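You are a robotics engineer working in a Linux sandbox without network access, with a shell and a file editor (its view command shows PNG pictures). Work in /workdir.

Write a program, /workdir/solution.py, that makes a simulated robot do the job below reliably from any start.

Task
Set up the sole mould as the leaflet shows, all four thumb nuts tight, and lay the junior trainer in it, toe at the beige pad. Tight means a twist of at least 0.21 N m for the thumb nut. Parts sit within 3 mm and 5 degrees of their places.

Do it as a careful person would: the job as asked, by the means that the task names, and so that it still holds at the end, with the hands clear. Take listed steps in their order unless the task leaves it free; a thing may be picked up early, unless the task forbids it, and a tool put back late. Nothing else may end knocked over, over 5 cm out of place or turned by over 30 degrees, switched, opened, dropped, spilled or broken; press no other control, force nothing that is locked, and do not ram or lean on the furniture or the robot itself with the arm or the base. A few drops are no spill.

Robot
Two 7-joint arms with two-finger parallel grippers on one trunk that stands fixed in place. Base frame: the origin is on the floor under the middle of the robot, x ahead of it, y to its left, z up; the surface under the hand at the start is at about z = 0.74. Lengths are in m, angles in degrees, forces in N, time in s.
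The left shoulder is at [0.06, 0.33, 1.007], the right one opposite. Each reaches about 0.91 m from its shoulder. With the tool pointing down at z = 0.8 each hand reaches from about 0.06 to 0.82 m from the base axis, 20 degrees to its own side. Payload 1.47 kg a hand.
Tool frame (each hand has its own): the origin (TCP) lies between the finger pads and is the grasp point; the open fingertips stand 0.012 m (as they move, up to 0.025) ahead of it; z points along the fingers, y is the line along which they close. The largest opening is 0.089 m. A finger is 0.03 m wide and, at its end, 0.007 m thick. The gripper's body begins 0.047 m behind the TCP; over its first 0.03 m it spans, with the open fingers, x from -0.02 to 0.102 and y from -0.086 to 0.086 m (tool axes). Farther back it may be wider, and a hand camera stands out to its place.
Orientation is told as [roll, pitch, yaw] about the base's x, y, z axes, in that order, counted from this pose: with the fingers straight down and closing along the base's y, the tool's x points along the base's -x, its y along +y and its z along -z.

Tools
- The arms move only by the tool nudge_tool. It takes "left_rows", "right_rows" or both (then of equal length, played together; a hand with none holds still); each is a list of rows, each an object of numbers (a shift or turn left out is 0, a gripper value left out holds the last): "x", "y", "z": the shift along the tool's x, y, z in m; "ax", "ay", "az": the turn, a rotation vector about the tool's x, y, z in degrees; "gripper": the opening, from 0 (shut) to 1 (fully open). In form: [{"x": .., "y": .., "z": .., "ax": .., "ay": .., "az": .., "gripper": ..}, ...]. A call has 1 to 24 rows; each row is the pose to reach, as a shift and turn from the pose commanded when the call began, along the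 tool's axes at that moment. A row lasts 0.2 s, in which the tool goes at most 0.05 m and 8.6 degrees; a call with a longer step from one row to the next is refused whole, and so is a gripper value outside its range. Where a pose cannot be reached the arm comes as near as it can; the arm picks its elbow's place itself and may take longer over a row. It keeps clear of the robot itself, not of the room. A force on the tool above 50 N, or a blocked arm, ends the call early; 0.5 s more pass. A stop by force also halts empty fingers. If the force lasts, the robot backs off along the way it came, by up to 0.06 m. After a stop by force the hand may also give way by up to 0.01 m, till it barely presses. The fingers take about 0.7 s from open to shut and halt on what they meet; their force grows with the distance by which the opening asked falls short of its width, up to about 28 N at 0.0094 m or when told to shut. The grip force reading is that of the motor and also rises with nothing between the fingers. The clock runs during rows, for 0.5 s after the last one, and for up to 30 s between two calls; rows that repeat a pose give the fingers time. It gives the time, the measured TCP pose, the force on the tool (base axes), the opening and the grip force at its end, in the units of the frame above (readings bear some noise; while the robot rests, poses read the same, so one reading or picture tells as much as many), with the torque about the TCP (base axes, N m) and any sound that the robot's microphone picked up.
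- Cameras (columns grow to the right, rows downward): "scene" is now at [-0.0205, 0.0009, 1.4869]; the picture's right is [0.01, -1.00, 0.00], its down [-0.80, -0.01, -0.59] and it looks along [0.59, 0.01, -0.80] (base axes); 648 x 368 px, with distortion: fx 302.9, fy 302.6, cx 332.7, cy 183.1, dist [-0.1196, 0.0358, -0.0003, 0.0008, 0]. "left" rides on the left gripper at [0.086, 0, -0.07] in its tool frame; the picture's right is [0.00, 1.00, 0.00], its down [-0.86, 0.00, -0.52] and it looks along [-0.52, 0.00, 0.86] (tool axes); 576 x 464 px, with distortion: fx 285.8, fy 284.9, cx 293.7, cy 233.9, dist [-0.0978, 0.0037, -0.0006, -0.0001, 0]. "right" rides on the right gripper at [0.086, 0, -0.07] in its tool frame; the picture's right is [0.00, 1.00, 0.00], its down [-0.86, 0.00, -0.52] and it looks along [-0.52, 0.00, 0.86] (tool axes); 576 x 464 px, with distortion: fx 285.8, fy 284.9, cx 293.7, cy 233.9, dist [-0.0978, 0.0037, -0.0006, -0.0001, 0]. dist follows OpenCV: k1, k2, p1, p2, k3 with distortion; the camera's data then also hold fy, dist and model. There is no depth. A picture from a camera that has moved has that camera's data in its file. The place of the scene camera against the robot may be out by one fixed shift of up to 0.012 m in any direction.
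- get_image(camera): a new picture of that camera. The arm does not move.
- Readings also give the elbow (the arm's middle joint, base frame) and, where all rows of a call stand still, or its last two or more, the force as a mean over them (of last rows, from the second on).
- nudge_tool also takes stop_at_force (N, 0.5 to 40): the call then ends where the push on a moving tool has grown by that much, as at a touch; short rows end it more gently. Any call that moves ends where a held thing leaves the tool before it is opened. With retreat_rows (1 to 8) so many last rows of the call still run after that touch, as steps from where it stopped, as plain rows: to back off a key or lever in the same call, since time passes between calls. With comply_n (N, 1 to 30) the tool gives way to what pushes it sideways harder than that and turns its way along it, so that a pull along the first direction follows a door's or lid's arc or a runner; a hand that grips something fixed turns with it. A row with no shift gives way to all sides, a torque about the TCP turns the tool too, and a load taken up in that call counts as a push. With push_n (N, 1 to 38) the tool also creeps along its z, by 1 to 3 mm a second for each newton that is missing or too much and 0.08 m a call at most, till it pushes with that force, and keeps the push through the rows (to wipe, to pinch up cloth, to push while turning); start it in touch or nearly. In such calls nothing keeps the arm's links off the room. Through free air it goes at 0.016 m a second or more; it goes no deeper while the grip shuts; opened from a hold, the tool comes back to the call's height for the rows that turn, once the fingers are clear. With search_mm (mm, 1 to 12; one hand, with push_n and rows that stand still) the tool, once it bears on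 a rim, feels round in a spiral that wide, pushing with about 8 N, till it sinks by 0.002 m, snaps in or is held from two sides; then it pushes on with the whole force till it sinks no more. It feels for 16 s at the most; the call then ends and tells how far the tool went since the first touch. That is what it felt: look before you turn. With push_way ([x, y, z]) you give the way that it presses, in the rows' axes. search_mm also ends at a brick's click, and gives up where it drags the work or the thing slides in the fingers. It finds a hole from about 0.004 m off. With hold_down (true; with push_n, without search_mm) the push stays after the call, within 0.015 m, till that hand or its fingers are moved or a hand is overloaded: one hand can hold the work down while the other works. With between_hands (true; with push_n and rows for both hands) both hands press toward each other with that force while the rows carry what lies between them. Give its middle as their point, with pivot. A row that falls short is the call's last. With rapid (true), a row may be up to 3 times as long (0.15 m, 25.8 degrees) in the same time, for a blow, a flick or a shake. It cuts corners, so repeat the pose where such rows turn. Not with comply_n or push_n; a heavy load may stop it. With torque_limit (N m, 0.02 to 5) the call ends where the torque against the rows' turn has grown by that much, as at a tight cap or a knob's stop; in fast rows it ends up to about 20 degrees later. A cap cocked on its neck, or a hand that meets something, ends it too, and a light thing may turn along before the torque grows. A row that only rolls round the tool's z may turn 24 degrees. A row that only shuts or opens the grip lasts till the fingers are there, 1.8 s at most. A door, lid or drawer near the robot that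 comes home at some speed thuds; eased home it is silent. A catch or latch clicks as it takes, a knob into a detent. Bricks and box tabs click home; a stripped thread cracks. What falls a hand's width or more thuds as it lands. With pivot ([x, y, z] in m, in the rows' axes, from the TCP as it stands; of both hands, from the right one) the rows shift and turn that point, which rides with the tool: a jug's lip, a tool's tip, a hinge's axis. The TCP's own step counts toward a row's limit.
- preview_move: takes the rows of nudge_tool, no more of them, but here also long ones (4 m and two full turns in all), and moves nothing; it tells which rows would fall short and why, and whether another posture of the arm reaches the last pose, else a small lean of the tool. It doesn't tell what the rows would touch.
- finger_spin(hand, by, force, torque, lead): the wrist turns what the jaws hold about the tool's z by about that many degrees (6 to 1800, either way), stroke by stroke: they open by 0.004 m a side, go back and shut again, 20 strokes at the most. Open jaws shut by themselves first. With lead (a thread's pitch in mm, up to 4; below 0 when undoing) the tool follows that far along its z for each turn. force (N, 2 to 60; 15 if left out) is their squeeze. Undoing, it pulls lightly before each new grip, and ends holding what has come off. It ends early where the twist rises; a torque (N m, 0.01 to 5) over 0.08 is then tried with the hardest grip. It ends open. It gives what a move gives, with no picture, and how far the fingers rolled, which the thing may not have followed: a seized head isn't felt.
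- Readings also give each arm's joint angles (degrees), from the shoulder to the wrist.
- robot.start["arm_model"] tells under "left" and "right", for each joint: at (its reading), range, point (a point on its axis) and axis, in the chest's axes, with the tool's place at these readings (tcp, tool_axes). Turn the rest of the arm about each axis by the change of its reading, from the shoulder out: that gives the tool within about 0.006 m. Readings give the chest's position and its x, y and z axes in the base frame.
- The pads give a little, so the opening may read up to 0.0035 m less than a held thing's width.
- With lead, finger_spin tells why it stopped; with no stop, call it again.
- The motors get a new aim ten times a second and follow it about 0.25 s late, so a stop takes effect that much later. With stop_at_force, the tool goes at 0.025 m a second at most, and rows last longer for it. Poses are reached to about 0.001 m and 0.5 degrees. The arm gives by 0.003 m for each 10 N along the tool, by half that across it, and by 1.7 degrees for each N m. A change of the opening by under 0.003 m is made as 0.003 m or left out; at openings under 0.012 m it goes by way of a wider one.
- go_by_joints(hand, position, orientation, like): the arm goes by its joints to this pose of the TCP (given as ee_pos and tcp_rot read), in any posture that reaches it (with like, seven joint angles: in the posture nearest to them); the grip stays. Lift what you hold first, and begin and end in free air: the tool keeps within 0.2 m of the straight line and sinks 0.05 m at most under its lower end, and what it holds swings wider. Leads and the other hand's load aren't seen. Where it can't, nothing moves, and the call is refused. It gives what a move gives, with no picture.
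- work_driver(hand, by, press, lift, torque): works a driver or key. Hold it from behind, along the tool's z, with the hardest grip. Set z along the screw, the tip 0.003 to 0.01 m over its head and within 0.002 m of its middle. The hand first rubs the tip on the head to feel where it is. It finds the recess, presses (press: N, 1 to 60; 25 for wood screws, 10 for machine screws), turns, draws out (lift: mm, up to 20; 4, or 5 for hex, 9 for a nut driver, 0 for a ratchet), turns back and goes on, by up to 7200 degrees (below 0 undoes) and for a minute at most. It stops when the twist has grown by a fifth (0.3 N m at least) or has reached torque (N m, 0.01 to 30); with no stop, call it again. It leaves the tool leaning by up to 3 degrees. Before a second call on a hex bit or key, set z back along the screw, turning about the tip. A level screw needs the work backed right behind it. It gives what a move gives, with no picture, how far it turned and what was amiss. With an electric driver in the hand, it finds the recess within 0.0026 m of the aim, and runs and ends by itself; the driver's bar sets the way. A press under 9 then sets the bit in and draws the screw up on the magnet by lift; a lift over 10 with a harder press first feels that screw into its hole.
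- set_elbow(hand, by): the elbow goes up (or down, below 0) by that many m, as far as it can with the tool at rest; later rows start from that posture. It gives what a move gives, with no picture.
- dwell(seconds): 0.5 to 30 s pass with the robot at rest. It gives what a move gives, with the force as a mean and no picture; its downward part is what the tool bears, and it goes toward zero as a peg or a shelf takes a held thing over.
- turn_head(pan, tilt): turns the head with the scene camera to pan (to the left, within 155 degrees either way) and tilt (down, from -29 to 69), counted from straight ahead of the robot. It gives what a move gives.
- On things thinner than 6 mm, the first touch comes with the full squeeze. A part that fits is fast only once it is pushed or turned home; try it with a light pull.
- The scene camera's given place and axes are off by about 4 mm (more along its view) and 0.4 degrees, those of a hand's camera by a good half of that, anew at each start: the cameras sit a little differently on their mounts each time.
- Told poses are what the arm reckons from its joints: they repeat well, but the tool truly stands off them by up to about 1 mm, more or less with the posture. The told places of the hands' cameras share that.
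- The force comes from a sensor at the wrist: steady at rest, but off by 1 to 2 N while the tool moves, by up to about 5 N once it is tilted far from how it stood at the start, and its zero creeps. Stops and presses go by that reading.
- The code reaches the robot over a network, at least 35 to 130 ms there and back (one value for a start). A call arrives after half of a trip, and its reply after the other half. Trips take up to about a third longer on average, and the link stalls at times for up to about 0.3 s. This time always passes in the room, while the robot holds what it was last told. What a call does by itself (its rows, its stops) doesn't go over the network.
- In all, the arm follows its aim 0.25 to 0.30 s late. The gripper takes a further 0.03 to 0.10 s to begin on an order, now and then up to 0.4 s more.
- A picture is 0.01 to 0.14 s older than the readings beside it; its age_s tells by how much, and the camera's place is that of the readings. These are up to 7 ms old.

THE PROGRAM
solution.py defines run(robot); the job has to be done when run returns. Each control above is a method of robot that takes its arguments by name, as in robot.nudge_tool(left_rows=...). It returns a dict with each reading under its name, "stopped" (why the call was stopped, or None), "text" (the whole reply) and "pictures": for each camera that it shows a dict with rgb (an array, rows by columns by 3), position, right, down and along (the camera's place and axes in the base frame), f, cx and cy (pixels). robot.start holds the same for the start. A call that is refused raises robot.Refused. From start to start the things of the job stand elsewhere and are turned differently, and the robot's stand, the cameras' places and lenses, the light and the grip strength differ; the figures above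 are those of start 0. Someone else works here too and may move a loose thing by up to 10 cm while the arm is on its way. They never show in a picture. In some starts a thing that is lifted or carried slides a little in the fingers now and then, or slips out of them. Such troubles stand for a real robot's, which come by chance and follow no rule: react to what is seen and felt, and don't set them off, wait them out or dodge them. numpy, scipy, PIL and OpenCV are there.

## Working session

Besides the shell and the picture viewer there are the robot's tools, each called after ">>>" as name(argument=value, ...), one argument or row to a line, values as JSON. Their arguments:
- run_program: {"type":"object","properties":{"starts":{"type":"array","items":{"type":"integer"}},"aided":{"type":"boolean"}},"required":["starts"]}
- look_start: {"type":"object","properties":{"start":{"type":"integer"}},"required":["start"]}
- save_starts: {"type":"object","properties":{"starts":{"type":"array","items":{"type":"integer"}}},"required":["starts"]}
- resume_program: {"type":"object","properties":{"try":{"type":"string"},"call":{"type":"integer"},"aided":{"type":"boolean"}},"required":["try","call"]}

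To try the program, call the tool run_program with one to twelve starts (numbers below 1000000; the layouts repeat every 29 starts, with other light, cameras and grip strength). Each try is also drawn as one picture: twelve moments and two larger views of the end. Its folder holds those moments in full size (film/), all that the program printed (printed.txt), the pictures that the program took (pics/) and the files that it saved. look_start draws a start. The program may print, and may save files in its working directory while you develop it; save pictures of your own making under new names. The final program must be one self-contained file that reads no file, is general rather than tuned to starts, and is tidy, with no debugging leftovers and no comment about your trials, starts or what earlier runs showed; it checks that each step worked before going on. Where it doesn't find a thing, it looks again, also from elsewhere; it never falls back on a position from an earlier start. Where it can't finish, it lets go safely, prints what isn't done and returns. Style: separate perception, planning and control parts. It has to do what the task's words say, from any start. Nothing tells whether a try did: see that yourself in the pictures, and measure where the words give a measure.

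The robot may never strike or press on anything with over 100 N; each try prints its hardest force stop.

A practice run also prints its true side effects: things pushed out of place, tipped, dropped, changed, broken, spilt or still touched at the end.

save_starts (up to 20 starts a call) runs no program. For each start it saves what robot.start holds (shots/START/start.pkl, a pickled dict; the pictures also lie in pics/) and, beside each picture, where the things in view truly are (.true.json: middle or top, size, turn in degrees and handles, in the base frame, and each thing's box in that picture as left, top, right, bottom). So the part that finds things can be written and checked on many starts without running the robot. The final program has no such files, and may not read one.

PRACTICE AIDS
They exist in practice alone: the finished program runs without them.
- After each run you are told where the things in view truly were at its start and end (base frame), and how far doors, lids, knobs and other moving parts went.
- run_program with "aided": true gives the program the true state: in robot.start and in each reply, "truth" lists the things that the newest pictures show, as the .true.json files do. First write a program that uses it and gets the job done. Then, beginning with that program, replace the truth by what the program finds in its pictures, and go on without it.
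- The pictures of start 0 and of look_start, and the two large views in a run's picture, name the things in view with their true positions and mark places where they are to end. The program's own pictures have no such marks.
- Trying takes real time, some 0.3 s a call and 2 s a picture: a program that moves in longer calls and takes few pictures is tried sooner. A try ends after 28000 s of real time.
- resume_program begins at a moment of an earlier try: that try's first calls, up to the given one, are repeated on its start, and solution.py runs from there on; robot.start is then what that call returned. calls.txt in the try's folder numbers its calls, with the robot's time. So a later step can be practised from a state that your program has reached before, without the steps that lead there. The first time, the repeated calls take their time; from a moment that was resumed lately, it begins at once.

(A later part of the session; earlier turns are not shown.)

```bash
cd /workdir/dev; cat parts/a_geometry.py parts/b_models.py
```

```text
"""Set up the sole mould in the leaflet's order and lay the junior trainer in it.

The file has five parts: geometry, models of the things, perception, planning and control,
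followed by the job itself. Poses are 4 x 4 matrices in the robot's base frame, lengths are
in metres (millimetres in the drawings of the parts) and angles in degrees.
"""
import itertools
from contextlib import suppress
from dataclasses import dataclass, field
from functools import cache, cached_property

import cv2
import numpy as np
from scipy.interpolate import CubicSpline
from scipy.ndimage import maximum_filter1d
from scipy.spatial.transform import Rotation

# ======================================================================================
# Geometry
# ======================================================================================

MM = 0.001
UP = np.array([0.0, 0.0, 1.0])
TABLE_Z = 0.74
HANDS = ("left", "right")
HAND_DOWN = np.diag([-1.0, 1.0, -1.0])


def turn(vector):
    """Rotation matrix of a rotation vector in degrees."""
    return Rotation.from_rotvec(np.asarray(vector, float), degrees=True).as_matrix()


def turn_vector(matrix):
    return Rotation.from_matrix(matrix[..., :3, :3]).as_rotvec(degrees=True)


def make_pose(position=(0, 0, 0), rotation=np.eye(3)):
    pose = np.eye(4)
    pose[:3, :3], pose[:3, 3] = rotation, position
    return pose


def flat_pose(x, y, z, yaw=0.0):
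    return make_pose((x, y, z), turn(UP * yaw))


def inverse(pose):
    return make_pose(-pose[:3, :3].T @ pose[:3, 3], pose[:3, :3].T)


def apply(pose, points):
    return np.asarray(points) @ pose[:3, :3].T + pose[:3, 3]


def shifted(pose, shift):
    return make_pose(pose[:3, 3] + shift, pose[:3, :3])


def raised(pose, height):
    return shifted(pose, UP * height)


def yaw_of(pose):
    return np.degrees(np.arctan2(pose[1, 0], pose[0, 0]))


def tilt_of(pose):
    return np.degrees(np.arccos(np.clip(pose[2, 2], -1, 1)))


def slant_of(tool):
    """How far a tool leans about the line along which its fingers close."""
    return np.degrees(np.arctan2(tool[2, 0], -tool[2, 2]))


def wrap(angle):
    return (angle + 180) % 360 - 180


def unit(vector):
    return vector / np.maximum(np.linalg.norm(vector, axis=-1, keepdims=True), 1e-12)


def gap(first, second):
    """Distance and angle between two poses."""
    return (np.linalg.norm(first[:3, 3] - second[:3, 3]),
            np.linalg.norm(turn_vector(inverse(first) @ second)))


def blend(first, second, share):
    """The pose that lies this share of the way from the first to the second."""
    step = inverse(first) @ second
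    return first @ make_pose(step[:3, 3] * share, turn(turn_vector(step) * share))


def line(start, end, step, angle=5.0):
    """Poses on the straight way from start to end, no farther apart than the step and the angle."""
    count = int((np.array(gap(start, end)) / (step, angle)).max()) + 1
    return [blend(start, end, (k + 1) / count) for k in range(count)]


def at_height(points, z):
    return np.column_stack([points, np.full(len(points), z)])


def sample(image, pixels, interpolation=cv2.INTER_LINEAR):
    """The image's values at an array of (column, row) places; zero outside it."""
    flat = np.clip(pixels, -9, 9999).astype(np.float32).reshape(-1, 2)
    count = len(flat)
    grid = np.vstack([flat, np.zeros((512 - count % 512, 2), np.float32)]).reshape(-1, 512, 2)
    values = cv2.remap(image, grid, None, interpolation).reshape((-1,) + image.shape[2:])
    return values[:count].reshape(pixels.shape[:-1] + image.shape[2:])


# ======================================================================================
# Models: the parts, the mould and the gripper
# ======================================================================================


def circle(x, y, radius):
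    angle = np.linspace(0, 2 * np.pi, 24, endpoint=False)
    return np.column_stack([x + radius * np.cos(angle), y + radius * np.sin(angle)])


def rounded(corners, radius):
    """A polygon with its corners rounded off."""
    corners, points = np.asarray(corners, float), []
    for before, corner, after in zip(np.roll(corners, 1, 0), corners, np.roll(corners, -1, 0)):
        start, end = corner + unit(before - corner) * radius, corner + unit(after - corner) * radius
        if unit(corner - before) @ unit(after - corner) > 0.9:
            points.append(corner)
        else:
            points += [start, 0.3 * (start + end) + 0.4 * corner, end]
    return np.array(points)


def oblong(x, y, width, length, radius=0.5):
    return rounded(np.array([(-1, -1), (1, -1), (1, 1), (-1, 1)]) * (width / 2, length / 2) + (x, y), radius)


def mirrored(half):
    """The closed outline of a symmetric shape, from its half at positive x."""
    half = np.asarray(half, float)
    return np.vstack([half, half[half[:, 0] > 0][::-1] * (-1, 1)])


def quarter(radii):
    """A smooth quarter curve from +y to +x, given by its radii at even angles."""
    angle = np.linspace(0, np.pi / 2, 19)
    radius = CubicSpline(np.linspace(0, np.pi / 2, len(radii)), radii)(angle)
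    return np.column_stack([radius * np.sin(angle), radius * np.cos(angle)])


def horseshoe(bay, back_x, side_y, mouth_x):
    """Outline of an end pad or a clamp plate, with its back toward +y."""
    half = np.vstack([quarter(bay) - (0, 45), [(mouth_x, -51), (58, -51), (58, side_y), (back_x, 51)]])
    return rounded(mirrored(half), 2.8)


def sole_outline():
    side = [(29.7, -70), (29.5, -55), (29.7, -40), (30.3, -25), (31.9, -10), (33.9, 5), (35.2, 20),
            (36.1, 35), (36.3, 50), (36.1, 60)]
    heel = quarter([24.5, 24.8, 25.5, 26.6, 27.9, 29.0, 29.7]) * (1, -1) - (0, 85)
    toe = quarter([38.7, 39.9, 39.9, 38.7, 37.2, 35.8, 34.9, 34.3, 34.5, 35.1])[::-1] + (0, 70)
    return mirrored(np.vstack([heel, side, toe]))


def oval(y, half_width, half_length, power=2.85):
    ring = circle(0, 0, 1)
    ring = np.vstack([ring, ring @ turn(UP * 7.5)[:2, :2].T])
    ring = ring[np.argsort(np.arctan2(ring[:, 1], ring[:, 0]))]
    ring /= (np.abs(ring) ** power).sum(1, keepdims=True) ** (1 / power)
    return ring * (half_width, half_length) + (0, y)


def along_outline(outline, z, spacing, hole=False):
    """Evenly spaced rows of (point, tangent) round an outline, material to the left, from mm into metres."""
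    if (cv2.contourArea(outline.astype(np.float32), oriented=True) < 0) != hole:
        outline = outline[::-1]
    closed = np.vstack([outline, outline[:1]])
    length = np.r_[0, np.cumsum(np.linalg.norm(np.diff(closed, axis=0), axis=1))]
    count = max(10, int(length[-1] / spacing))
    where = (np.arange(count) + 0.5) * length[-1] / count

    def point(distance):
        return np.column_stack([np.interp(distance % length[-1], length, closed[:, k]) for k in (0, 1)])

    tangent = unit(point(where + 0.6) - point(where - 0.6))
    return np.hstack([at_height(point(where), z) * MM, at_height(tangent, 0)])


def inside_outline(outline, holes, spacing, margin):
    """Grid points (mm) that lie at least the margin inside the outline and outside the holes."""
    def depth(polygon, point):
        return cv2.pointPolygonTest(polygon.astype(np.float32), point, True)

    xs, ys = (np.arange(-count, count + 1) * spacing for count in np.abs(outline).max(0) // spacing)
    return np.array([point for point in itertools.product(xs.tolist(), ys.tolist())
                     if depth(outline, point) >= margin and all(depth(h, point) <= -margin for h in holes)])


@dataclass(frozen=True)
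class Site:
    """Where the fingers may take a thing, in mm: they close on (x, y) along the heading."""
    x: float
    y: float
    heading: float
    span: float             # the material between them is no wider than this
    low: float              # their tips stay this far above the thing's underside
    handicap: float = 0.0
    least_lean: float = 0.0     # a lean smaller than this gives no sound hold


FAR = 50.0      # distances beyond this many mm are not told apart


@dataclass(eq=False)
class Shape:
    """A kind of thing, drawn in mm with the origin under its middle and +y toward the mould's toe."""
    name: str
    colour: str
    height: float
    outline: np.ndarray                         # of the top face
    holes: list = field(default_factory=list)
    marks: list = field(default_factory=list)   # further visible outlines, as (outline, z)
    bulk: list = None                           # what it fills, as (outline, top), if not a prism
    symmetry: int = 1                           # turns that leave it alike; 0 for a round thing
    sites: list = field(default_factory=list)
    soft: bool = False                          # squashes in the grip
    tilts: bool = False                         # may rest askew on the rails
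    swings: bool = False                        # hangs freely between the pads, so only balance keeps it level
    give: float = 1.0                           # the fingertips may bear this much on what is under it
    slack: float = 6.0                          # the fingers open by this much to be free of it
    leeway: float = 0.45                        # how far its edges may be from the drawing
    trial_turns: tuple = (0,)                   # fine marks need a fit from several turns
    righted: "Shape" = None                     # what a quarter turn makes of a thing that has fallen over
    righted_axes: tuple = None                  # the directions that are then +y and up

    def __post_init__(self):
        self.top = self.height * MM
        self.bulk = self.bulk or [(self.outline, self.height)]
        self.radius = np.linalg.norm(self.outline, axis=1).max() * MM
        self.extent = max(np.linalg.norm(outline, axis=1).max() for outline, _ in self.bulk) * MM
        spacing = np.clip(self.radius / MM / 22, 1.5, 5.0)
        rims = [along_outline(self.outline, self.height, spacing)]
        rims += [along_outline(hole, self.height, spacing * 0.6, hole=True) for hole in self.holes]
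        self.rim_count = len(rims[0])
        self.edges = np.vstack(rims + [along_outline(mark, z, spacing * 0.6) for mark, z in self.marks])
        self.foot = along_outline(self.bulk[0][0], 0, spacing)
        self.face = at_height(inside_outline(self.outline, self.holes, 1.8 * spacing, 2.0), self.height) * MM
        self.hull = np.vstack([self.foot[:, :3], self.face * (1, 1, 0), self.edges[:, :3]])
        self.middle = UP * max(top for _, top in self.bulk) / 2 * MM
        self.kind = self.righted.kind if self.righted else self

    @property
    def righting(self):
        """The frame of the righted shape in this one's."""
        ahead, up = self.righted_axes
        return make_pose(self.middle, np.column_stack([np.cross(ahead, up), ahead, up])) @ make_pose(-self.righted.middle)

    def alike(self, pose):
        """All poses in which the thing looks as it does in this one."""
        count = self.symmetry or 24
        return [pose @ flat_pose(0, 0, 0, 360 * k / count) for k in range(count)]

    def turned(self, pose, yaw):
        """The pose, turned about the middle of the top face."""
        middle = make_pose(self.face.mean(0))
        return pose @ middle @ flat_pose(0, 0, 0, yaw) @ inverse(middle)

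    def edges_from(self, eye, aloft=False):
        """The edges for an eye in its own frame; a small thing in the air shows its lower rim too."""
        if not aloft or self.extent > 0.03:
            return self.edges.copy()
        facing = (unit(eye - self.foot[:, :3]) * np.cross(self.foot[:, 3:], UP)).sum(1)
        return np.vstack([self.edges, self.foot[facing > 0.25]])

    @cached_property
    def nearness(self):
        """For each top of the bulk, a map in mm of how much nearer than FAR its outlines are."""
        half, maps = int(self.extent / MM + FAR), {}
        for outline, top in self.bulk:
            outside = maps.setdefault(top, np.ones((2 * half + 1, 2 * half + 1), np.uint8))
            cv2.fillPoly(outside, [np.round((outline + half) * 16).astype(np.int32)], 0, shift=4)
        return {top: np.maximum(FAR - cv2.distanceTransform(outside, cv2.DIST_L2, 5), 0)
                for top, outside in maps.items()}

    def room(self, points):
        """How far (mm) points in its own frame are from it; room above it counts threefold."""
        local, room = points / MM, np.full(points.shape[:-1], FAR)
        for top, nearness in self.nearness.items():
            beside = FAR - sample(nearness, local[..., :2] + len(nearness) // 2)
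            room = np.minimum(room, np.maximum(beside, 3 * (local[..., 2] - top)))
        return room


class Lasted(Shape):
    """A shoe, known by the pale last in it: where the last's side is in view, the collar bounds it."""

    def edges_from(self, eye, aloft=False):
        edges = self.edges.copy()
        rim = edges[:self.rim_count]
        side = (0.6 * np.cross(rim[:, 3:], UP) - 7 * UP) * MM
        facing = ((eye - rim[:, :3]) * np.cross(side, rim[:, 3:])).sum(1) > 0
        rim[facing, :3] += side[facing]
        return edges


class Rolled(Shape):
    """A nut on its side, with its head toward +y: its contours depend on where the eye is."""

    def __post_init__(self):
        super().__post_init__()
        head = along_outline(oblong(0, (9 + NUT_NECK) / 2, 2 * NUT_RADIUS, 9 - NUT_NECK), self.height, 1.5)
        self.edges, head = self.arched(self.edges), self.arched(head)
        underside = head[head[:, 1] > 0.0089] * (1, 1, -1, 1, 1, -1) + (0, 0, 2 * self.top, 0, 0, 0)
        self.head_on = np.resize(np.vstack([head, underside]), self.edges.shape)

    @staticmethod
    def arched(edges):
        """Flat edges, with those across the axis bent up into half circles."""
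        x, y, z, dx, dy, _ = edges.T
        radius = np.where(y > NUT_NECK * MM - 1e-4, NUT_RADIUS, HUB_RADIUS) * MM
        rise = np.sqrt(np.maximum(radius ** 2 - x ** 2, 0)) * (np.abs(dx) > 0.5)
        tangent = unit(np.column_stack([dx * rise, dy * (rise == 0), -dx * x * (rise > 0)]))
        return np.column_stack([x, y, z + rise, tangent])

    def edges_from(self, eye, aloft=False):
        middle, sight = UP * self.top, unit(eye - UP * self.top)
        edges = self.head_on if sight[1] > 0.5 else self.edges      # the head may hide the hub
        toward = turn((0, np.degrees(np.arctan2(sight[0], sight[2])), 0))
        return np.hstack([(edges[:, :3] - middle) @ toward.T + middle, edges[:, 3:] @ toward.T])


def horseshoe_sites(back, low, least_lean=0):
    """From the back to the bay, or as a last resort by one of the two horns."""
    return [Site(x, back * y, heading, span, low, handicap, least_lean)
            for x, y, heading, span, handicap in ((0, 20, 90, 75, 0), (-50, -44, 0, 40, 30), (50, -44, 0, 40, 30))]


NUT_RADIUS, HUB_RADIUS, NUT_NECK = 13.75, 8.5, -3.0
HEEL_BAY = np.array([41.0, 41.05, 41.1, 41.15, 41.1, 40.8, 40.1, 39.1, 38.0, 37.4])
TOE_BAY = np.array([40.6, 41.6, 42.05, 41.7, 41.0, 40.3, 39.9, 39.9, 40.5, 41.7])
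HEEL_HOLES = [circle(x, -27, 4.8) for x in (-30, 30)]
TOE_HOLES = [circle(x, 25, 4.8) for x in (-37, 37)]
KEYHOLE = mirrored([(0, -41.3), (3.6, -40.3), (6.3, -37.6), (7.2, -34), (6.3, -30.4), (4, -28), (4, -12)])
TRAINER_SOLE = mirrored([(0, -114), (18, -110), (31, -95), (33, -70), (33, -25), (39, 15), (41, 50),
                         (36, 80), (22, 104), (0, 114)])
EYELETS = [(-15.6, 21.7), (-17.5, 23), (-19.9, 23.9), (-22.2, 25), (-24.2, 25.5)]
TRAINER_MARKS = ([(circle(1, -71.8, 7.4), 101)]
                 + [(oblong(x, 12.3 * k - 8.7, 3.8, 10.2), 82 - 6 * k) for k, pair in enumerate(EYELETS) for x in pair]
                 + [(np.array([(x - 2.1, 46), (x + 2.1, 46), (tip, 68)]), 54) for x, tip in ((-19.9, -21.5), (20.6, 20))])

SOLE_PAD = Shape("sole pad", "brown", 10, sole_outline(), [circle(0, y, 3.6) for y in (-75, 50)],
                 sites=[Site(0, -42, 0, 80, 1.5), Site(0, -15, 0, 80, 1.5, 1), Site(0, 45, 0, 80, 1.5, 2)],
                 soft=True)
BLOCK = Shape("wall block", "steel", 24, oblong(0, 0, 22, 34, 2), [circle(0, 0, 3.4)], symmetry=2,
              sites=[Site(0, 0, 0, 40, 12), Site(0, 0, 90, 40, 12, 1),
                     Site(0, 9, 0, 40, 12, 12), Site(7, 0, 90, 40, 12, 14)])
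COVER = Shape("slotted cover", "steel", 9, oblong(0, 0, 30, 172, 3),
              [circle(0, -75, 3.6), circle(0, 75, 3.6), oblong(0, 0, 13.8, 119.8, 5)], symmetry=2,
              sites=[Site(0, y, 0, 40, 1.5, abs(y) / 12) for y in (0, -20, 20, -40, 40)] + [Site(0, 65, 0, 40, 1.5, 25)])
SIDE_PAD = Shape("yellow side pad", "yellow", 50, oblong(0, 0, 18, 132, 4),
                 [circle(0, y, 3.6) for y in (-45, 45)], symmetry=2, soft=True,
                 sites=[Site(0, y, 0, 40, 35, abs(y) / 15) for y in (0, -20, 20, -40, 40)])
TOE_PAD = Shape("beige toe pad", "beige", 42, horseshoe(TOE_BAY, 47.3, 33, 42.7), TOE_HOLES,
                sites=horseshoe_sites(1, 24), soft=True)
HEEL_PAD = Shape("grey heel pad", "grey", 42, horseshoe(HEEL_BAY, 40, 21, 37.4) * (1, -1), HEEL_HOLES,
                 sites=horseshoe_sites(-1, 24), soft=True)
TOE_PLATE = Shape("toe clamp plate", "steel", 6, horseshoe(TOE_BAY + 2, 47.3, 33, 44.7),
                  TOE_HOLES + [oblong(0, 26, 8.8, 28, 4.3)], sites=horseshoe_sites(1, -1.2, 20), tilts=True, give=3)
HEEL_PLATE = Shape("heel clamp plate", "steel", 6, horseshoe(HEEL_BAY + 2, 40, 21, 39.4) * (1, -1),
                   HEEL_HOLES + [KEYHOLE], sites=horseshoe_sites(-1, -1.2, 20), tilts=True, give=3)
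NUT = Shape("thumb nut", "brass", 18, circle(0, 0, NUT_RADIUS), [circle(0, 0, 4.15)], symmetry=0,
            sites=[Site(0, 0, 0, 40, 4)])
TRAINER = Lasted("junior trainer", "last", 100.3, oval(-57.8, 17.3, 37.4) + (0.6, 0), marks=TRAINER_MARKS,
                 bulk=[(TRAINER_SOLE, 52), (oval(-25, 29, 85), 72), (oval(-52, 23, 50) + (1.5, 0), 101)],
                 sites=[Site(0, y, 0, 60, 55, k / 4, 90) for k, y in enumerate((-21.5, -20.5, -22.5, -19.5, -24))],
                 soft=True, swings=True, slack=20, leeway=0.8, trial_turns=(0, 2, -2, 4, -4))
LEAFLET_SLOPE = 54.0

X, Y, Z = np.eye(3)
BLOCK_ON_SIDE = Shape("wall block on its side", "steel", 22, oblong(0, 0, 24, 34), symmetry=2,
                      sites=[Site(0, 0, 90, 40, 2), Site(0, 0, 90, 40, 10, 1), Site(0, 0, 0, 40, 10)],
                      righted=BLOCK, righted_axes=(Y, X))
BLOCK_ON_END = Shape("wall block on its end", "steel", 34, oblong(0, 0, 22, 24), symmetry=2,
                     sites=[Site(0, 0, 0, 40, 8), Site(0, 0, 0, 40, 20, 1), Site(0, 0, 90, 40, 20)],
                     righted=BLOCK, righted_axes=(Z, Y))
PAD_ON_END = Shape("yellow side pad on its end", "yellow", 132, oblong(0, 0, 18, 50), symmetry=2, soft=True,
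                   sites=[Site(0, 5, 0, 40, 100)], slack=10, righted=SIDE_PAD, righted_axes=(Z, Y))
PAD_ON_SIDE = Shape("yellow side pad on its side", "yellow", 18, oblong(0, 0, 50, 130), symmetry=2, soft=True,
                    sites=[Site(0, y, 0, 60, low, y / 20 + low - 2) for y in (0, 20, 40) for low in (2, 9)],
                    slack=10, leeway=1.2, righted=PAD_ON_END, righted_axes=(X, Y))
NUT_ON_SIDE = Rolled("thumb nut on its side", "brass", NUT_RADIUS,
                     mirrored([(NUT_RADIUS, 9), (NUT_RADIUS, NUT_NECK), (HUB_RADIUS, NUT_NECK), (HUB_RADIUS, -9)]),
                     bulk=[(oblong(0, 0, 2 * NUT_RADIUS, 18), 2 * NUT_RADIUS)],
                     sites=[Site(0, 3, 0, 40, 1.5), Site(0, 3, 0, 40, 7, 1)], righted=NUT, righted_axes=(Z, Y))
NUT_ON_HEAD = Shape("thumb nut upside down", "brass", 12, NUT.outline, symmetry=0, bulk=NUT.bulk,
                    marks=[(NUT.holes[0], 18), (circle(0, 0, HUB_RADIUS), 18)], sites=[Site(0, 0, 0, 40, 1)],
                    give=3, righted=NUT_ON_SIDE, righted_axes=(-Z, Y))
FALLEN_OVER = [BLOCK_ON_SIDE, BLOCK_ON_END, PAD_ON_SIDE, PAD_ON_END, NUT_ON_SIDE, NUT_ON_HEAD]

MOULD_FLOOR = 18
RACK_TOP = 28
STUDS = [(-37, 146), (37, 146), (-30, -148), (30, -148)]
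PINS = ([(0, 50, 25.5), (0, -75, 25.5)]
        + [(x, y, 33.5) for x in (-54, 54) for y in (-45, 45)]
        + [(x, y, 52.5) for x in (-81, 81) for y in (-75, 75)])
STUD_TOP = 80.5
RACKS = [oblong(x, 0, 32.2, 130.4) for x in (-81, 81)]
POCKETS = [(x, y) for x in (-81, 81) for y in (42, 0, -42)]
BOLTS = [circle(x, y, 9.4) for x in (-88, 88) for y in (-162, 162)]
MOULD = Shape("mould base", "dark", 16.5, oblong(0, 0, 209.7, 359.7),
              marks=([(rack, 26.5) for rack in RACKS] + [(bolt, 19.1) for bolt in BOLTS]
                     + [(oblong(x, y, 23.8, 36), 26.5) for x, y in POCKETS]
                     + [(circle(x, y, 1.8), z) for x, y, z in PINS]
                     + [(circle(x, y, 2.9), STUD_TOP) for x, y in STUDS]),
              bulk=([(oblong(0, 0, 210, 360), MOULD_FLOOR)] + [(rack, RACK_TOP) for rack in RACKS]
                    + [(bolt, 25) for bolt in BOLTS] + [(circle(x, y, 3), z) for x, y, z in PINS]
                    + [(circle(x, y, 4), STUD_TOP) for x, y in STUDS]))

NUT_DOWN = 65           # a tight nut's underside
THREAD_START = 73       # where a nut rests before it is turned
THREAD_PITCH = 1.25 * MM


@dataclass(eq=False)
class Seat:
    """Where a thing belongs in the mould's frame, and how far above that its guides begin."""
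    shape: Shape
    pose: np.ndarray
    entry: float = 0.0


def seats(shape, places, z, guide_top):
    return [Seat(shape, flat_pose(x * MM, y * MM, z * MM), (guide_top - z) * MM) for x, y in places]


MOULD_STEPS = [
    seats(SOLE_PAD, [(0, 0)], MOULD_FLOOR, 26),
    seats(BLOCK, POCKETS, MOULD_FLOOR, RACK_TOP),
    seats(COVER, [(-81, 0), (81, 0)], 42, 53),
    seats(SIDE_PAD, [(-54, 0), (54, 0)], MOULD_FLOOR, 34),
    seats(TOE_PAD, [(0, 121)], MOULD_FLOOR, STUD_TOP), seats(HEEL_PAD, [(0, -121)], MOULD_FLOOR, STUD_TOP),
    seats(TOE_PLATE, [(0, 121)], 60, STUD_TOP), seats(HEEL_PLATE, [(0, -121)], 59.5, STUD_TOP),
]
NUT_SEATS = seats(NUT, STUDS, THREAD_START, STUD_TOP)
TRAINER_SEATS = seats(TRAINER, [(0, 0)], 28, 68)
STOCK = {SOLE_PAD: 1, SIDE_PAD: 2, NUT: 4, TRAINER: 1, TOE_PAD: 1, HEEL_PAD: 1,
         TOE_PLATE: 1, HEEL_PLATE: 1, COVER: 2, BLOCK: 6}

FULL_OPENING = 0.0887
CAMERA_PLACE = np.array([0.086, 0.0, -0.07])
CAMERA_PITCH = 31.0


def fingertip(opening):
    """How far the fingertips stand ahead of the TCP; they swing forward as they close."""
    return np.interp(opening / MM, [0, 8, 22, 36, 53.3, 70.7, 88.7],
                     [24.6, 25.2, 25.3, 24.7, 22.5, 18.5, 12.5]) * MM


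def finger_boxes(opening):
    """Both fingers and their links as (low corner, high corner) in the tool frame."""
    inner, tip = opening / MM / 2, fingertip(opening) / MM
    boxes = np.array([[(-15, inner, tip - 18), (15, inner + 7, tip)],
                      [(-15, inner, tip - 39), (15, inner + 12, tip - 18)],
                      [(-16, inner - 2, tip - 56), (16, inner + 16, tip - 38)],
                      [(-14, inner, -60), (14, inner + 30, tip - 52)],
                      [(-14, inner + 25, -80), (14, 53.5 + 0.75 * inner, tip - 62)]]) * MM
    return np.vstack([boxes, np.sort(boxes * (1, -1, 1), axis=1)])


BODY_BOXES = np.array([[(-20, -55, -77), (38, 55, -50)],
                       [(-42, -60, -160), (42, 60, -72)],
                       [(62, -25, -120), (102, 25, -47)],
                       [(-55, -55, -290), (55, 55, -160)]]) * MM


@cache
def skin(opening_mm):
    """Points all over the fingers at this opening, or over the gripper's body if it is None."""
    boxes, spacing = (BODY_BOXES, 9 * MM) if opening_mm is None else (finger_boxes(opening_mm * MM), 4 * MM)
    points = []
    for low, high in boxes:
        grid = np.stack(np.meshgrid(*(np.linspace(a, b, int((b - a) / spacing) + 2) for a, b in zip(low, high))), -1)
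        points.append(grid[((grid == low) | (grid == high)).any(-1)])
    return np.vstack(points)


def gripper_points(opening):
    return np.vstack([skin(round(min(opening, FULL_OPENING) / MM)), skin(None)])
```

```bash
cd /workdir/dev; cat parts/c_perception.py | head -330
```

```text
# ======================================================================================
# Perception
# ======================================================================================

# Colours as ranges of (warmth, greenness, brightness): log ratios against the table's colour.
COLOURS = {
    "brown": ((0.95, 1.8), (-0.5, -0.17), (-1.6, -0.2)),
    "steel": ((0.25, 0.66), (-0.07, 0.07), (-0.5, 1.0)),
    "grey": ((0.24, 0.5), (-0.1, 0.04), (-0.55, 0.3)),
    "beige": ((0.58, 0.95), (-0.03, 0.13), (-0.15, 0.8)),
    "yellow": ((1.1, 3.2), (0.22, 1.2), (0.02, 0.8)),
    "brass": ((0.8, 3.2), (0.12, 1.2), (-0.55, 0.8)),
    "last": ((0.3, 0.72), (0.04, 0.2), (-0.05, 0.9)),
    "shaded last": ((0.3, 0.72), (0.04, 0.22), (-1.0, 0.9)),
    "dark": ((0.17, 0.6), (-0.14, 0.05), (-1.7, -0.25)),
    "wood": ((0.62, 1.2), (-0.11, 0.04), (-0.7, 0.15)),
    "paper": ((0.25, 0.62), (-0.08, 0.08), (-0.05, 1.0)),
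    "table": ((-0.2, 0.15), (-0.08, 0.08), (-0.8, 0.4)),
}
GLOSSY = ("steel", "brass", "last", "shaded last", "beige", "paper")


class View:
    """One picture of a hand camera, with the camera's pose and what the gripper hides."""

    def __init__(self, picture, opening, mount=np.eye(4), table_colour=None):
        axes = np.column_stack([picture[name] for name in ("right", "down", "along")])
        self.told = make_pose(picture["position"], Rotation.from_matrix(axes).as_matrix())
        self.pose = self.told @ mount
        self.focal = np.array([picture["f"], picture.get("fy", picture["f"])])
        self.centre = np.array([picture["cx"], picture["cy"]])
        self.distortion = np.array(picture.get("dist", np.zeros(5)), float)
        self.image = cv2.GaussianBlur(np.asarray(picture["rgb"], np.float32), (0, 0), 0.6)
        self.grain = np.median(np.linalg.norm(np.diff(self.image[::4], axis=1), axis=2))
        self.free = self._not_gripper(opening)
        self.table_colour = self._table_colour() if table_colour is None else table_colour
        red, green, blue = cv2.split(np.log((cv2.GaussianBlur(self.image, (0, 0), 0.6) + 1) / self.table_colour))
        self.tone = np.dstack([red - blue, green - (red + blue) / 2, green])
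        self.masks = {}

    def _not_gripper(self, opening):
        lens = make_pose(CAMERA_PLACE, turn((0, -CAMERA_PITCH, 0)) @ turn((0, 0, 90)))
        hidden = np.zeros(self.image.shape[:2], np.uint8)
        for box in finger_boxes(opening):
            corners = apply(inverse(lens), list(itertools.product(*box.T)))
            corners[:, 2] = np.maximum(corners[:, 2], np.linalg.norm(corners[:, :2], axis=1) / 1.55)
            cv2.fillConvexPoly(hidden, cv2.convexHull(self._pixels(corners).round().astype(np.int32)), 1)
        hidden[int(self.centre[1] + 0.665 * self.focal[1]):] = 1
        hidden[0] = hidden[:, 0] = hidden[:, -1] = 1
        return 1 - cv2.dilate(hidden, np.ones((11, 11), np.uint8))

    def _table_colour(self):
        red, green, blue = cv2.split(self.image + 1)
        table = (self.free > 0) & (blue > 1.15 * red) & (blue < 1.8 * red) & (blue > 1.03 * green) & (green > 60)
        return np.median(self.image[table if table.sum() > 500 else self.free > 0] + 1, axis=0)

    def _pixels(self, local):
        depth = np.maximum(local[..., 2], 1e-4)
        x, y = local[..., 0] / depth, local[..., 1] / depth
        k1, k2, p1, p2, k3 = self.distortion
        r2 = x * x + y * y
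        gain = 1 + r2 * (k1 + r2 * (k2 + r2 * k3))
        bent = np.stack([x * gain + 2 * p1 * x * y + p2 * (r2 + 2 * x * x),
                         y * gain + p1 * (r2 + 2 * y * y) + 2 * p2 * x * y], -1)
        return np.where((r2 < 2.6)[..., None], bent * self.focal + self.centre, -99.0)

    def project(self, points):
        return self._pixels((points - self.pose[:3, 3]) @ self.pose[:3, :3])

    def shows(self, points):
        return sample(self.free, self.project(points), cv2.INTER_NEAREST) > 0

    def mask(self, colour):
        if colour not in self.masks:
            inside = cv2.inRange(self.tone, *np.array(COLOURS[colour]).T.copy())
            if colour in GLOSSY:
                inside |= cv2.inRange(self.image, (225, 225, 225), (256, 256, 256))
            self.masks[colour] = (inside & self.free).astype(np.float32)
        return self.masks[colour]

    def share(self, colour, points):
        """The share of the points in view that have this colour."""
        return sample(self.mask(colour), self.project(points)).sum() / max(self.shows(points).sum(), 1)

    def match_edges(self, points, tangents, reach):
        """For each model point, the picture's edge across it: (found, normal, offset in pixels)."""
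        pixels = self.project(points)
        along = unit(self.project(points + 1e-4 * tangents) - pixels)
        normal = along[:, ::-1] * (1, -1)
        steps = np.arange(-reach - 1, reach + 1.01, 0.25)
        across = pixels[:, None] + normal[:, None] * steps[:, None]
        profile = sum(sample(self.image, across + k * along[:, None], cv2.INTER_CUBIC) for k in (-1, 0, 1)) / 3
        slope = np.linalg.norm(profile[:, 4:] - profile[:, :-4], axis=2)
        before, here, after, steps = slope[:, :-2], slope[:, 1:-1], slope[:, 2:], steps[3:-3]
        merit = np.minimum(here, 25) * np.exp(-0.85 * (steps / reach) ** 2) * ((here >= before) & (here > after))
        best = np.arange(len(points)), merit.argmax(1)
        bend = np.minimum(before[best] - 2 * here[best] + after[best], -1e-6)
        offset = steps[best[1]] + np.clip(0.125 * (before[best] - after[best]) / bend, -0.25, 0.25)
        return self.shows(points) & (merit[best] > 0) & (here[best] > 1.5 + 2.3 * self.grain), normal, offset

    def edge_equations(self, edges, pose, reach):
        """Which model points are matched, where they are, how their offsets follow them, offsets and weights."""
        points = apply(pose, edges[:, :3])
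        found, normal, offset = self.match_edges(points, edges[:, 3:] @ pose[:3, :3].T, reach)
        points, normal, offset = points[found], normal[found], offset[found]
        pixels = self.project(points)
        slopes = np.column_stack([((self.project(points + step) - pixels) * normal).sum(1) / 1e-5
                                  for step in np.eye(3) * 1e-5])
        weight = (np.abs(slopes).max(1, initial=0) < 1e5) / np.sqrt(1 + (4 * offset / reach) ** 2) / (0.6 * reach)
        return found, points, slopes, offset, weight


@dataclass(eq=False)
class Sighting:
    """A thing, its pose, and how well the pictures bear that out."""
    shape: Shape
    pose: np.ndarray
    support: float = 0.0      # share of its visible edges that the picture has
    shown: float = 0.0        # share of its edges that is in view
    warp: tuple = (0, 0)

    @property
    def place(self):
        return self.pose[:3, 3]

    @property
    def amiss(self):
        """Whether it has fallen over or lies on something."""
        return bool(self.shape.righted) or self.place[2] > TABLE_Z + (0.025 if self.shape.tilts else 0.015)

    def room(self, points):
        return self.shape.room(apply(inverse(self.pose), points))


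def motion_rows(points, slopes, frame):
    """How edge offsets follow a shift (mm) and turn (degrees) of the points in the given frame."""
    local, slopes = apply(inverse(frame), points), slopes @ frame[:3, :3]
    return np.hstack([slopes * MM, np.cross(local, slopes) * np.radians(1)])


def motion_pose(motion):
    return make_pose(motion[:3] * MM, turn(motion[3:]))


@dataclass
class Hold:
    """The pose of the pads on a held thing, and by how many per cent they squash it."""
    pads: np.ndarray
    squash: float


def seen_edges(shape, pose, view, warp=(0, 0), pads=None):
    """The shape's edges for this view, and how they move with each part of the warp.

    The warp's first part (mm) swells the outlines, as bevels and glare do; its second (per cent)
    squashes the thing toward the middle between the pads, whose pose is given in its own frame.
    """
    edges = shape.edges_from(apply(inverse(pose), view.pose[:3, 3]), aloft=pads is not None)
    fields = np.zeros((2, len(edges), 3))
    if shape is not MOULD:
        fields[0] = np.cross(edges[:, 3:], UP) * MM
    if pads is not None and shape.soft:
        fields[1] = -0.01 * np.outer((edges[:, :3] - pads[:3, 3]) @ pads[:3, 1], pads[:3, 1])
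    edges[:, :3] += np.tensordot(warp, fields, 1)
    return edges, fields


def fit_edges(shape, pose, views, spread, start, reaches, hold):
    frame = pose @ make_pose(UP * shape.top) if hold is None else hold.pads
    local, spread = inverse(frame) @ pose, np.r_[spread, 0.25, 2.0]
    pads = None if hold is None else inverse(local)
    likely = np.r_[np.zeros(7), hold.squash if hold else 0.0]
    motion = likely + np.r_[start, 0, 0]
    for reach in reaches:
        moved = frame @ motion_pose(motion[:6])
        pose = moved @ local
        rows, targets = [np.diag(1 / spread)], [(likely - motion) / spread]
        for view in views:
            edges, fields = seen_edges(shape, pose, view, motion[6:], pads)
            found, points, slopes, offset, weight = view.edge_equations(edges, pose, reach)
            warping = (fields[:, found] * (slopes @ pose[:3, :3])).sum(2).T
            moving = motion_rows(points, slopes, make_pose(moved[:3, 3], frame[:3, :3]))
            rows.append(np.hstack([moving, warping]) * weight[:, None])
            targets.append(offset * weight)
        motion += np.linalg.lstsq(np.vstack(rows), np.concatenate(targets), rcond=None)[0]
        motion[6] = np.clip(motion[6], -0.5, 0.3)
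    return judge(shape, frame @ motion_pose(motion[:6]) @ local, views, motion[6:], pads)


def fit_pose(shape, pose, views, spread, start=np.zeros(6), reaches=(5, 4, 3, 2, 1.5, 1.5), hold=None):
    """Moves a pose until the shape's edges lie on those of the pictures.

    The spread says how far it may go (mm, then degrees) along and about its own axes, or for a
    held thing those of the pads.
    """
    return best_fit(fit_edges(shape, shape.turned(pose, yaw), views, spread, start, reaches, hold)
                    for yaw in shape.trial_turns)


def judge(shape, pose, views, warp=(0, 0), pads=None):
    """How well the edges of the pictures bear out the shape at this pose."""
    rim = np.arange(len(shape.edges)) < shape.rim_count
    hits, seen, shown = np.zeros(len(rim)), np.zeros(len(rim)), 0.0
    for view in views:
        edges = seen_edges(shape, pose, view, warp, pads)[0][:len(rim)]
        points = apply(pose, edges[:, :3])
        found, _, offset = view.match_edges(points, edges[:, 3:] @ pose[:3, :3].T, 2.5)
        leeway = np.maximum(0.8, shape.leeway * MM * view.focal[0] / np.linalg.norm(points - view.pose[:3, 3], axis=1))
        hits += found & (np.abs(offset) < leeway)
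        seen += view.shows(points)
        shown = max(shown, view.shows(points).mean())
    support = hits[rim].sum() / max(seen[rim].sum(), 1)
    if seen[~rim].sum() >= 5:
        support = 0.6 * support + 0.4 * hits[~rim].sum() / seen[~rim].sum()
    return Sighting(shape, pose, support, shown, warp)


def level_grid(low, high, cell, z):
    xs, ys = (np.arange(low[k], high[k], cell) for k in (0, 1))
    return np.dstack(np.meshgrid(xs, ys) + (np.full((len(ys), len(xs)), z),))


class Overhead:
    """A picture redrawn as seen from above on a level plane, as colour and edge-direction layers."""

    def __init__(self, view, colour, z, low, high, cell):
        self.low, self.cell = np.asarray(low, float), cell
        counts = np.ceil((np.asarray(high) - low) / cell).astype(int)
        corner = self.low - cell / 4
        pixels = view.project(level_grid(corner, corner + (counts - 0.25) * cell, cell / 2, z))
        image = cv2.GaussianBlur(sample(view.image, pixels), (0, 0), 0.8)
        free = sample(view.free, pixels, cv2.INTER_NEAREST).astype(np.float32)
        dx, dy = (cv2.Sobel(image, cv2.CV_32F, *order) / 8 for order in ((1, 0), (0, 1)))
        strength = (dx * dx + dy * dy).sum(2) + 40
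        inner = cv2.erode(free, np.ones((7, 7), np.uint8))
        layers = np.dstack([sample(view.mask(colour), pixels) + 0.25 * (1 - free),
                            inner * (dx * dx - dy * dy).sum(2) / strength,
                            inner * (2 * dx * dy).sum(2) / strength])
        self.layers = cv2.GaussianBlur(cv2.resize(layers, tuple(counts), interpolation=cv2.INTER_AREA), (0, 0), 0.7)

    def template(self, shape, yaw):
        half = int(shape.radius / self.cell) + 4
        rotation = turn(UP * yaw)[:2, :2]
        face = np.zeros((2 * half + 1, 2 * half + 1), np.uint8)
        cv2.fillPoly(face, [np.round((rim @ rotation.T * MM / self.cell + half) * 16).astype(np.int32)
                            for rim in [shape.outline] + shape.holes], 1, shift=4)
        around = cv2.dilate(face, np.ones((5, 5), np.uint8)) - face
        template = np.zeros(face.shape + (3,), np.float32)
        template[..., 0] = face / face.sum() - 0.7 * around / around.sum()
        edges = shape.edges[np.abs(shape.edges[:, 2] - shape.top) < 0.011]
        columns, rows = np.round(edges[:, :2] @ rotation.T / self.cell + half).astype(int).T
        angle = 2 * (np.arctan2(edges[:, 4], edges[:, 3]) + np.radians(yaw + 90))
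        np.add.at(template[..., 1], (rows, columns), np.cos(angle) / len(edges))
        np.add.at(template[..., 2], (rows, columns), np.sin(angle) / len(edges))
        return template

    def best_places(self, shape, count):
        """The best matches of the shape's top face, as (score, x, y, yaw)."""
        span = 360 / shape.symmetry if shape.symmetry else 1
        yaws = np.linspace(0, span, int(span / np.degrees(2.2 * self.cell / shape.radius)) + 1, endpoint=False)
        score, angle = np.full(self.layers.shape[:2], -1.0, np.float32), np.zeros(self.layers.shape[:2])
        for yaw in yaws:
            template = self.template(shape, yaw)
            padded = cv2.copyMakeBorder(self.layers, *[len(template) // 2] * 4, cv2.BORDER_CONSTANT)
            match = cv2.matchTemplate(padded, template, cv2.TM_CCORR)
            angle[match > score] = yaw
            score = np.maximum(score, match)
        places = []
        while len(places) < count and score.max() > 0.65:
            row, column = np.unravel_index(score.argmax(), score.shape)
            places.append((score.max(), *(self.low + np.array([column, row]) * self.cell), angle[row, column]))
            cv2.circle(score, (int(column), int(row)), int(0.014 / self.cell), -1.0, -1)
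        return places


ON_TABLE = (20, 20, 0.4, 0.3, 0.3, 20)
ON_RAILS = (20, 20, 12, 12, 12, 20)
ASKEW = (8, 8, 8, 8, 8, 8)
FLOORS = (0.004, 0.021, 0.037, 0.053, 0.069)      # above the table; a thing may fall on the mould or on other parts
FAIR_SUPPORT = 0.55
GOOD_SUPPORT = 0.7
SURE_SUPPORT = 0.9
WIDE_REACHES = (9, 7, 5, 4, 3, 2, 1.5, 1.5)


def best_fit(fits):
    """The first of the fits that is sure, or else the best of them."""
    tried = []
    for fit in fits:
        tried.append(fit)
        if fit.support > SURE_SUPPORT:
            break
    return max(tried, key=lambda fit: fit.support)


def settle(shape, pose, views):
    """Fits a thing that lies about at this pose; a shoe is tried both ways round, a plate askew as well."""
    if isinstance(shape, Lasted):
        return best_fit(fit_pose(shape, shape.turned(pose, way + yaw), views, ON_TABLE, reaches=WIDE_REACHES)
                        for yaw in (0, 8, -8) for way in (0, 180))
    if not shape.tilts:
        return fit_pose(shape, pose, views, ON_TABLE)
    starts = [(0, 0, 0, 0, 0, 0), (0, 0, -12, 0, 0, 0)]
    starts += [(0, 0, 0, x, y, 0) for x, y in ((9, 0), (-9, 0), (0, 9), (0, -9))]
    eye, middle = views[0].pose[:3, 3], apply(pose, UP * shape.top)
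    sightings = []
    for start in starts:
        along_ray = (middle - eye) / (middle - eye)[2] * start[2]
        start = np.r_[along_ray @ pose[:3, :3], start[3:]]
        sightings.append(fit_pose(shape, pose, views, ON_RAILS, start=start, reaches=WIDE_REACHES))
    return max(sightings, key=lambda sighting: sighting.support)


def patches(shape, view, floor, near, within, known):
    """Boxes round patches of the shape's colour, at the level of its top, that no known thing accounts for."""
    cell = 0.004
    grid = level_grid(near - within - shape.radius, near + within + shape.radius, cell, floor + shape.top)
    coloured = sample(view.mask(shape.colour), view.project(grid)) > 0.5
    for thing in known:
        coloured[coloured] = thing.room(grid[coloured] - UP * (shape.top + 0.012 * shape.tilts)) > 0
    labels = cv2.connectedComponents(cv2.dilate(coloured.astype(np.uint8), np.ones((3, 3), np.uint8)))[1]
    least = 0.3 * cv2.contourArea(shape.outline.astype(np.float32)) * (MM / cell) ** 2
    margin = 0.012 + np.linalg.norm(shape.face[:, :2].mean(0))
    for label in np.nonzero(np.bincount(labels[coloured]) > least)[0]:
        places = grid[coloured & (labels == label), :2]
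        yield places.min(0) - margin, places.max(0) + margin


def likely_poses(shape, view, count, near, within, floor, known):
    """Level poses on the floor, or for a plate on rails, in which the shape matches the picture best."""
```

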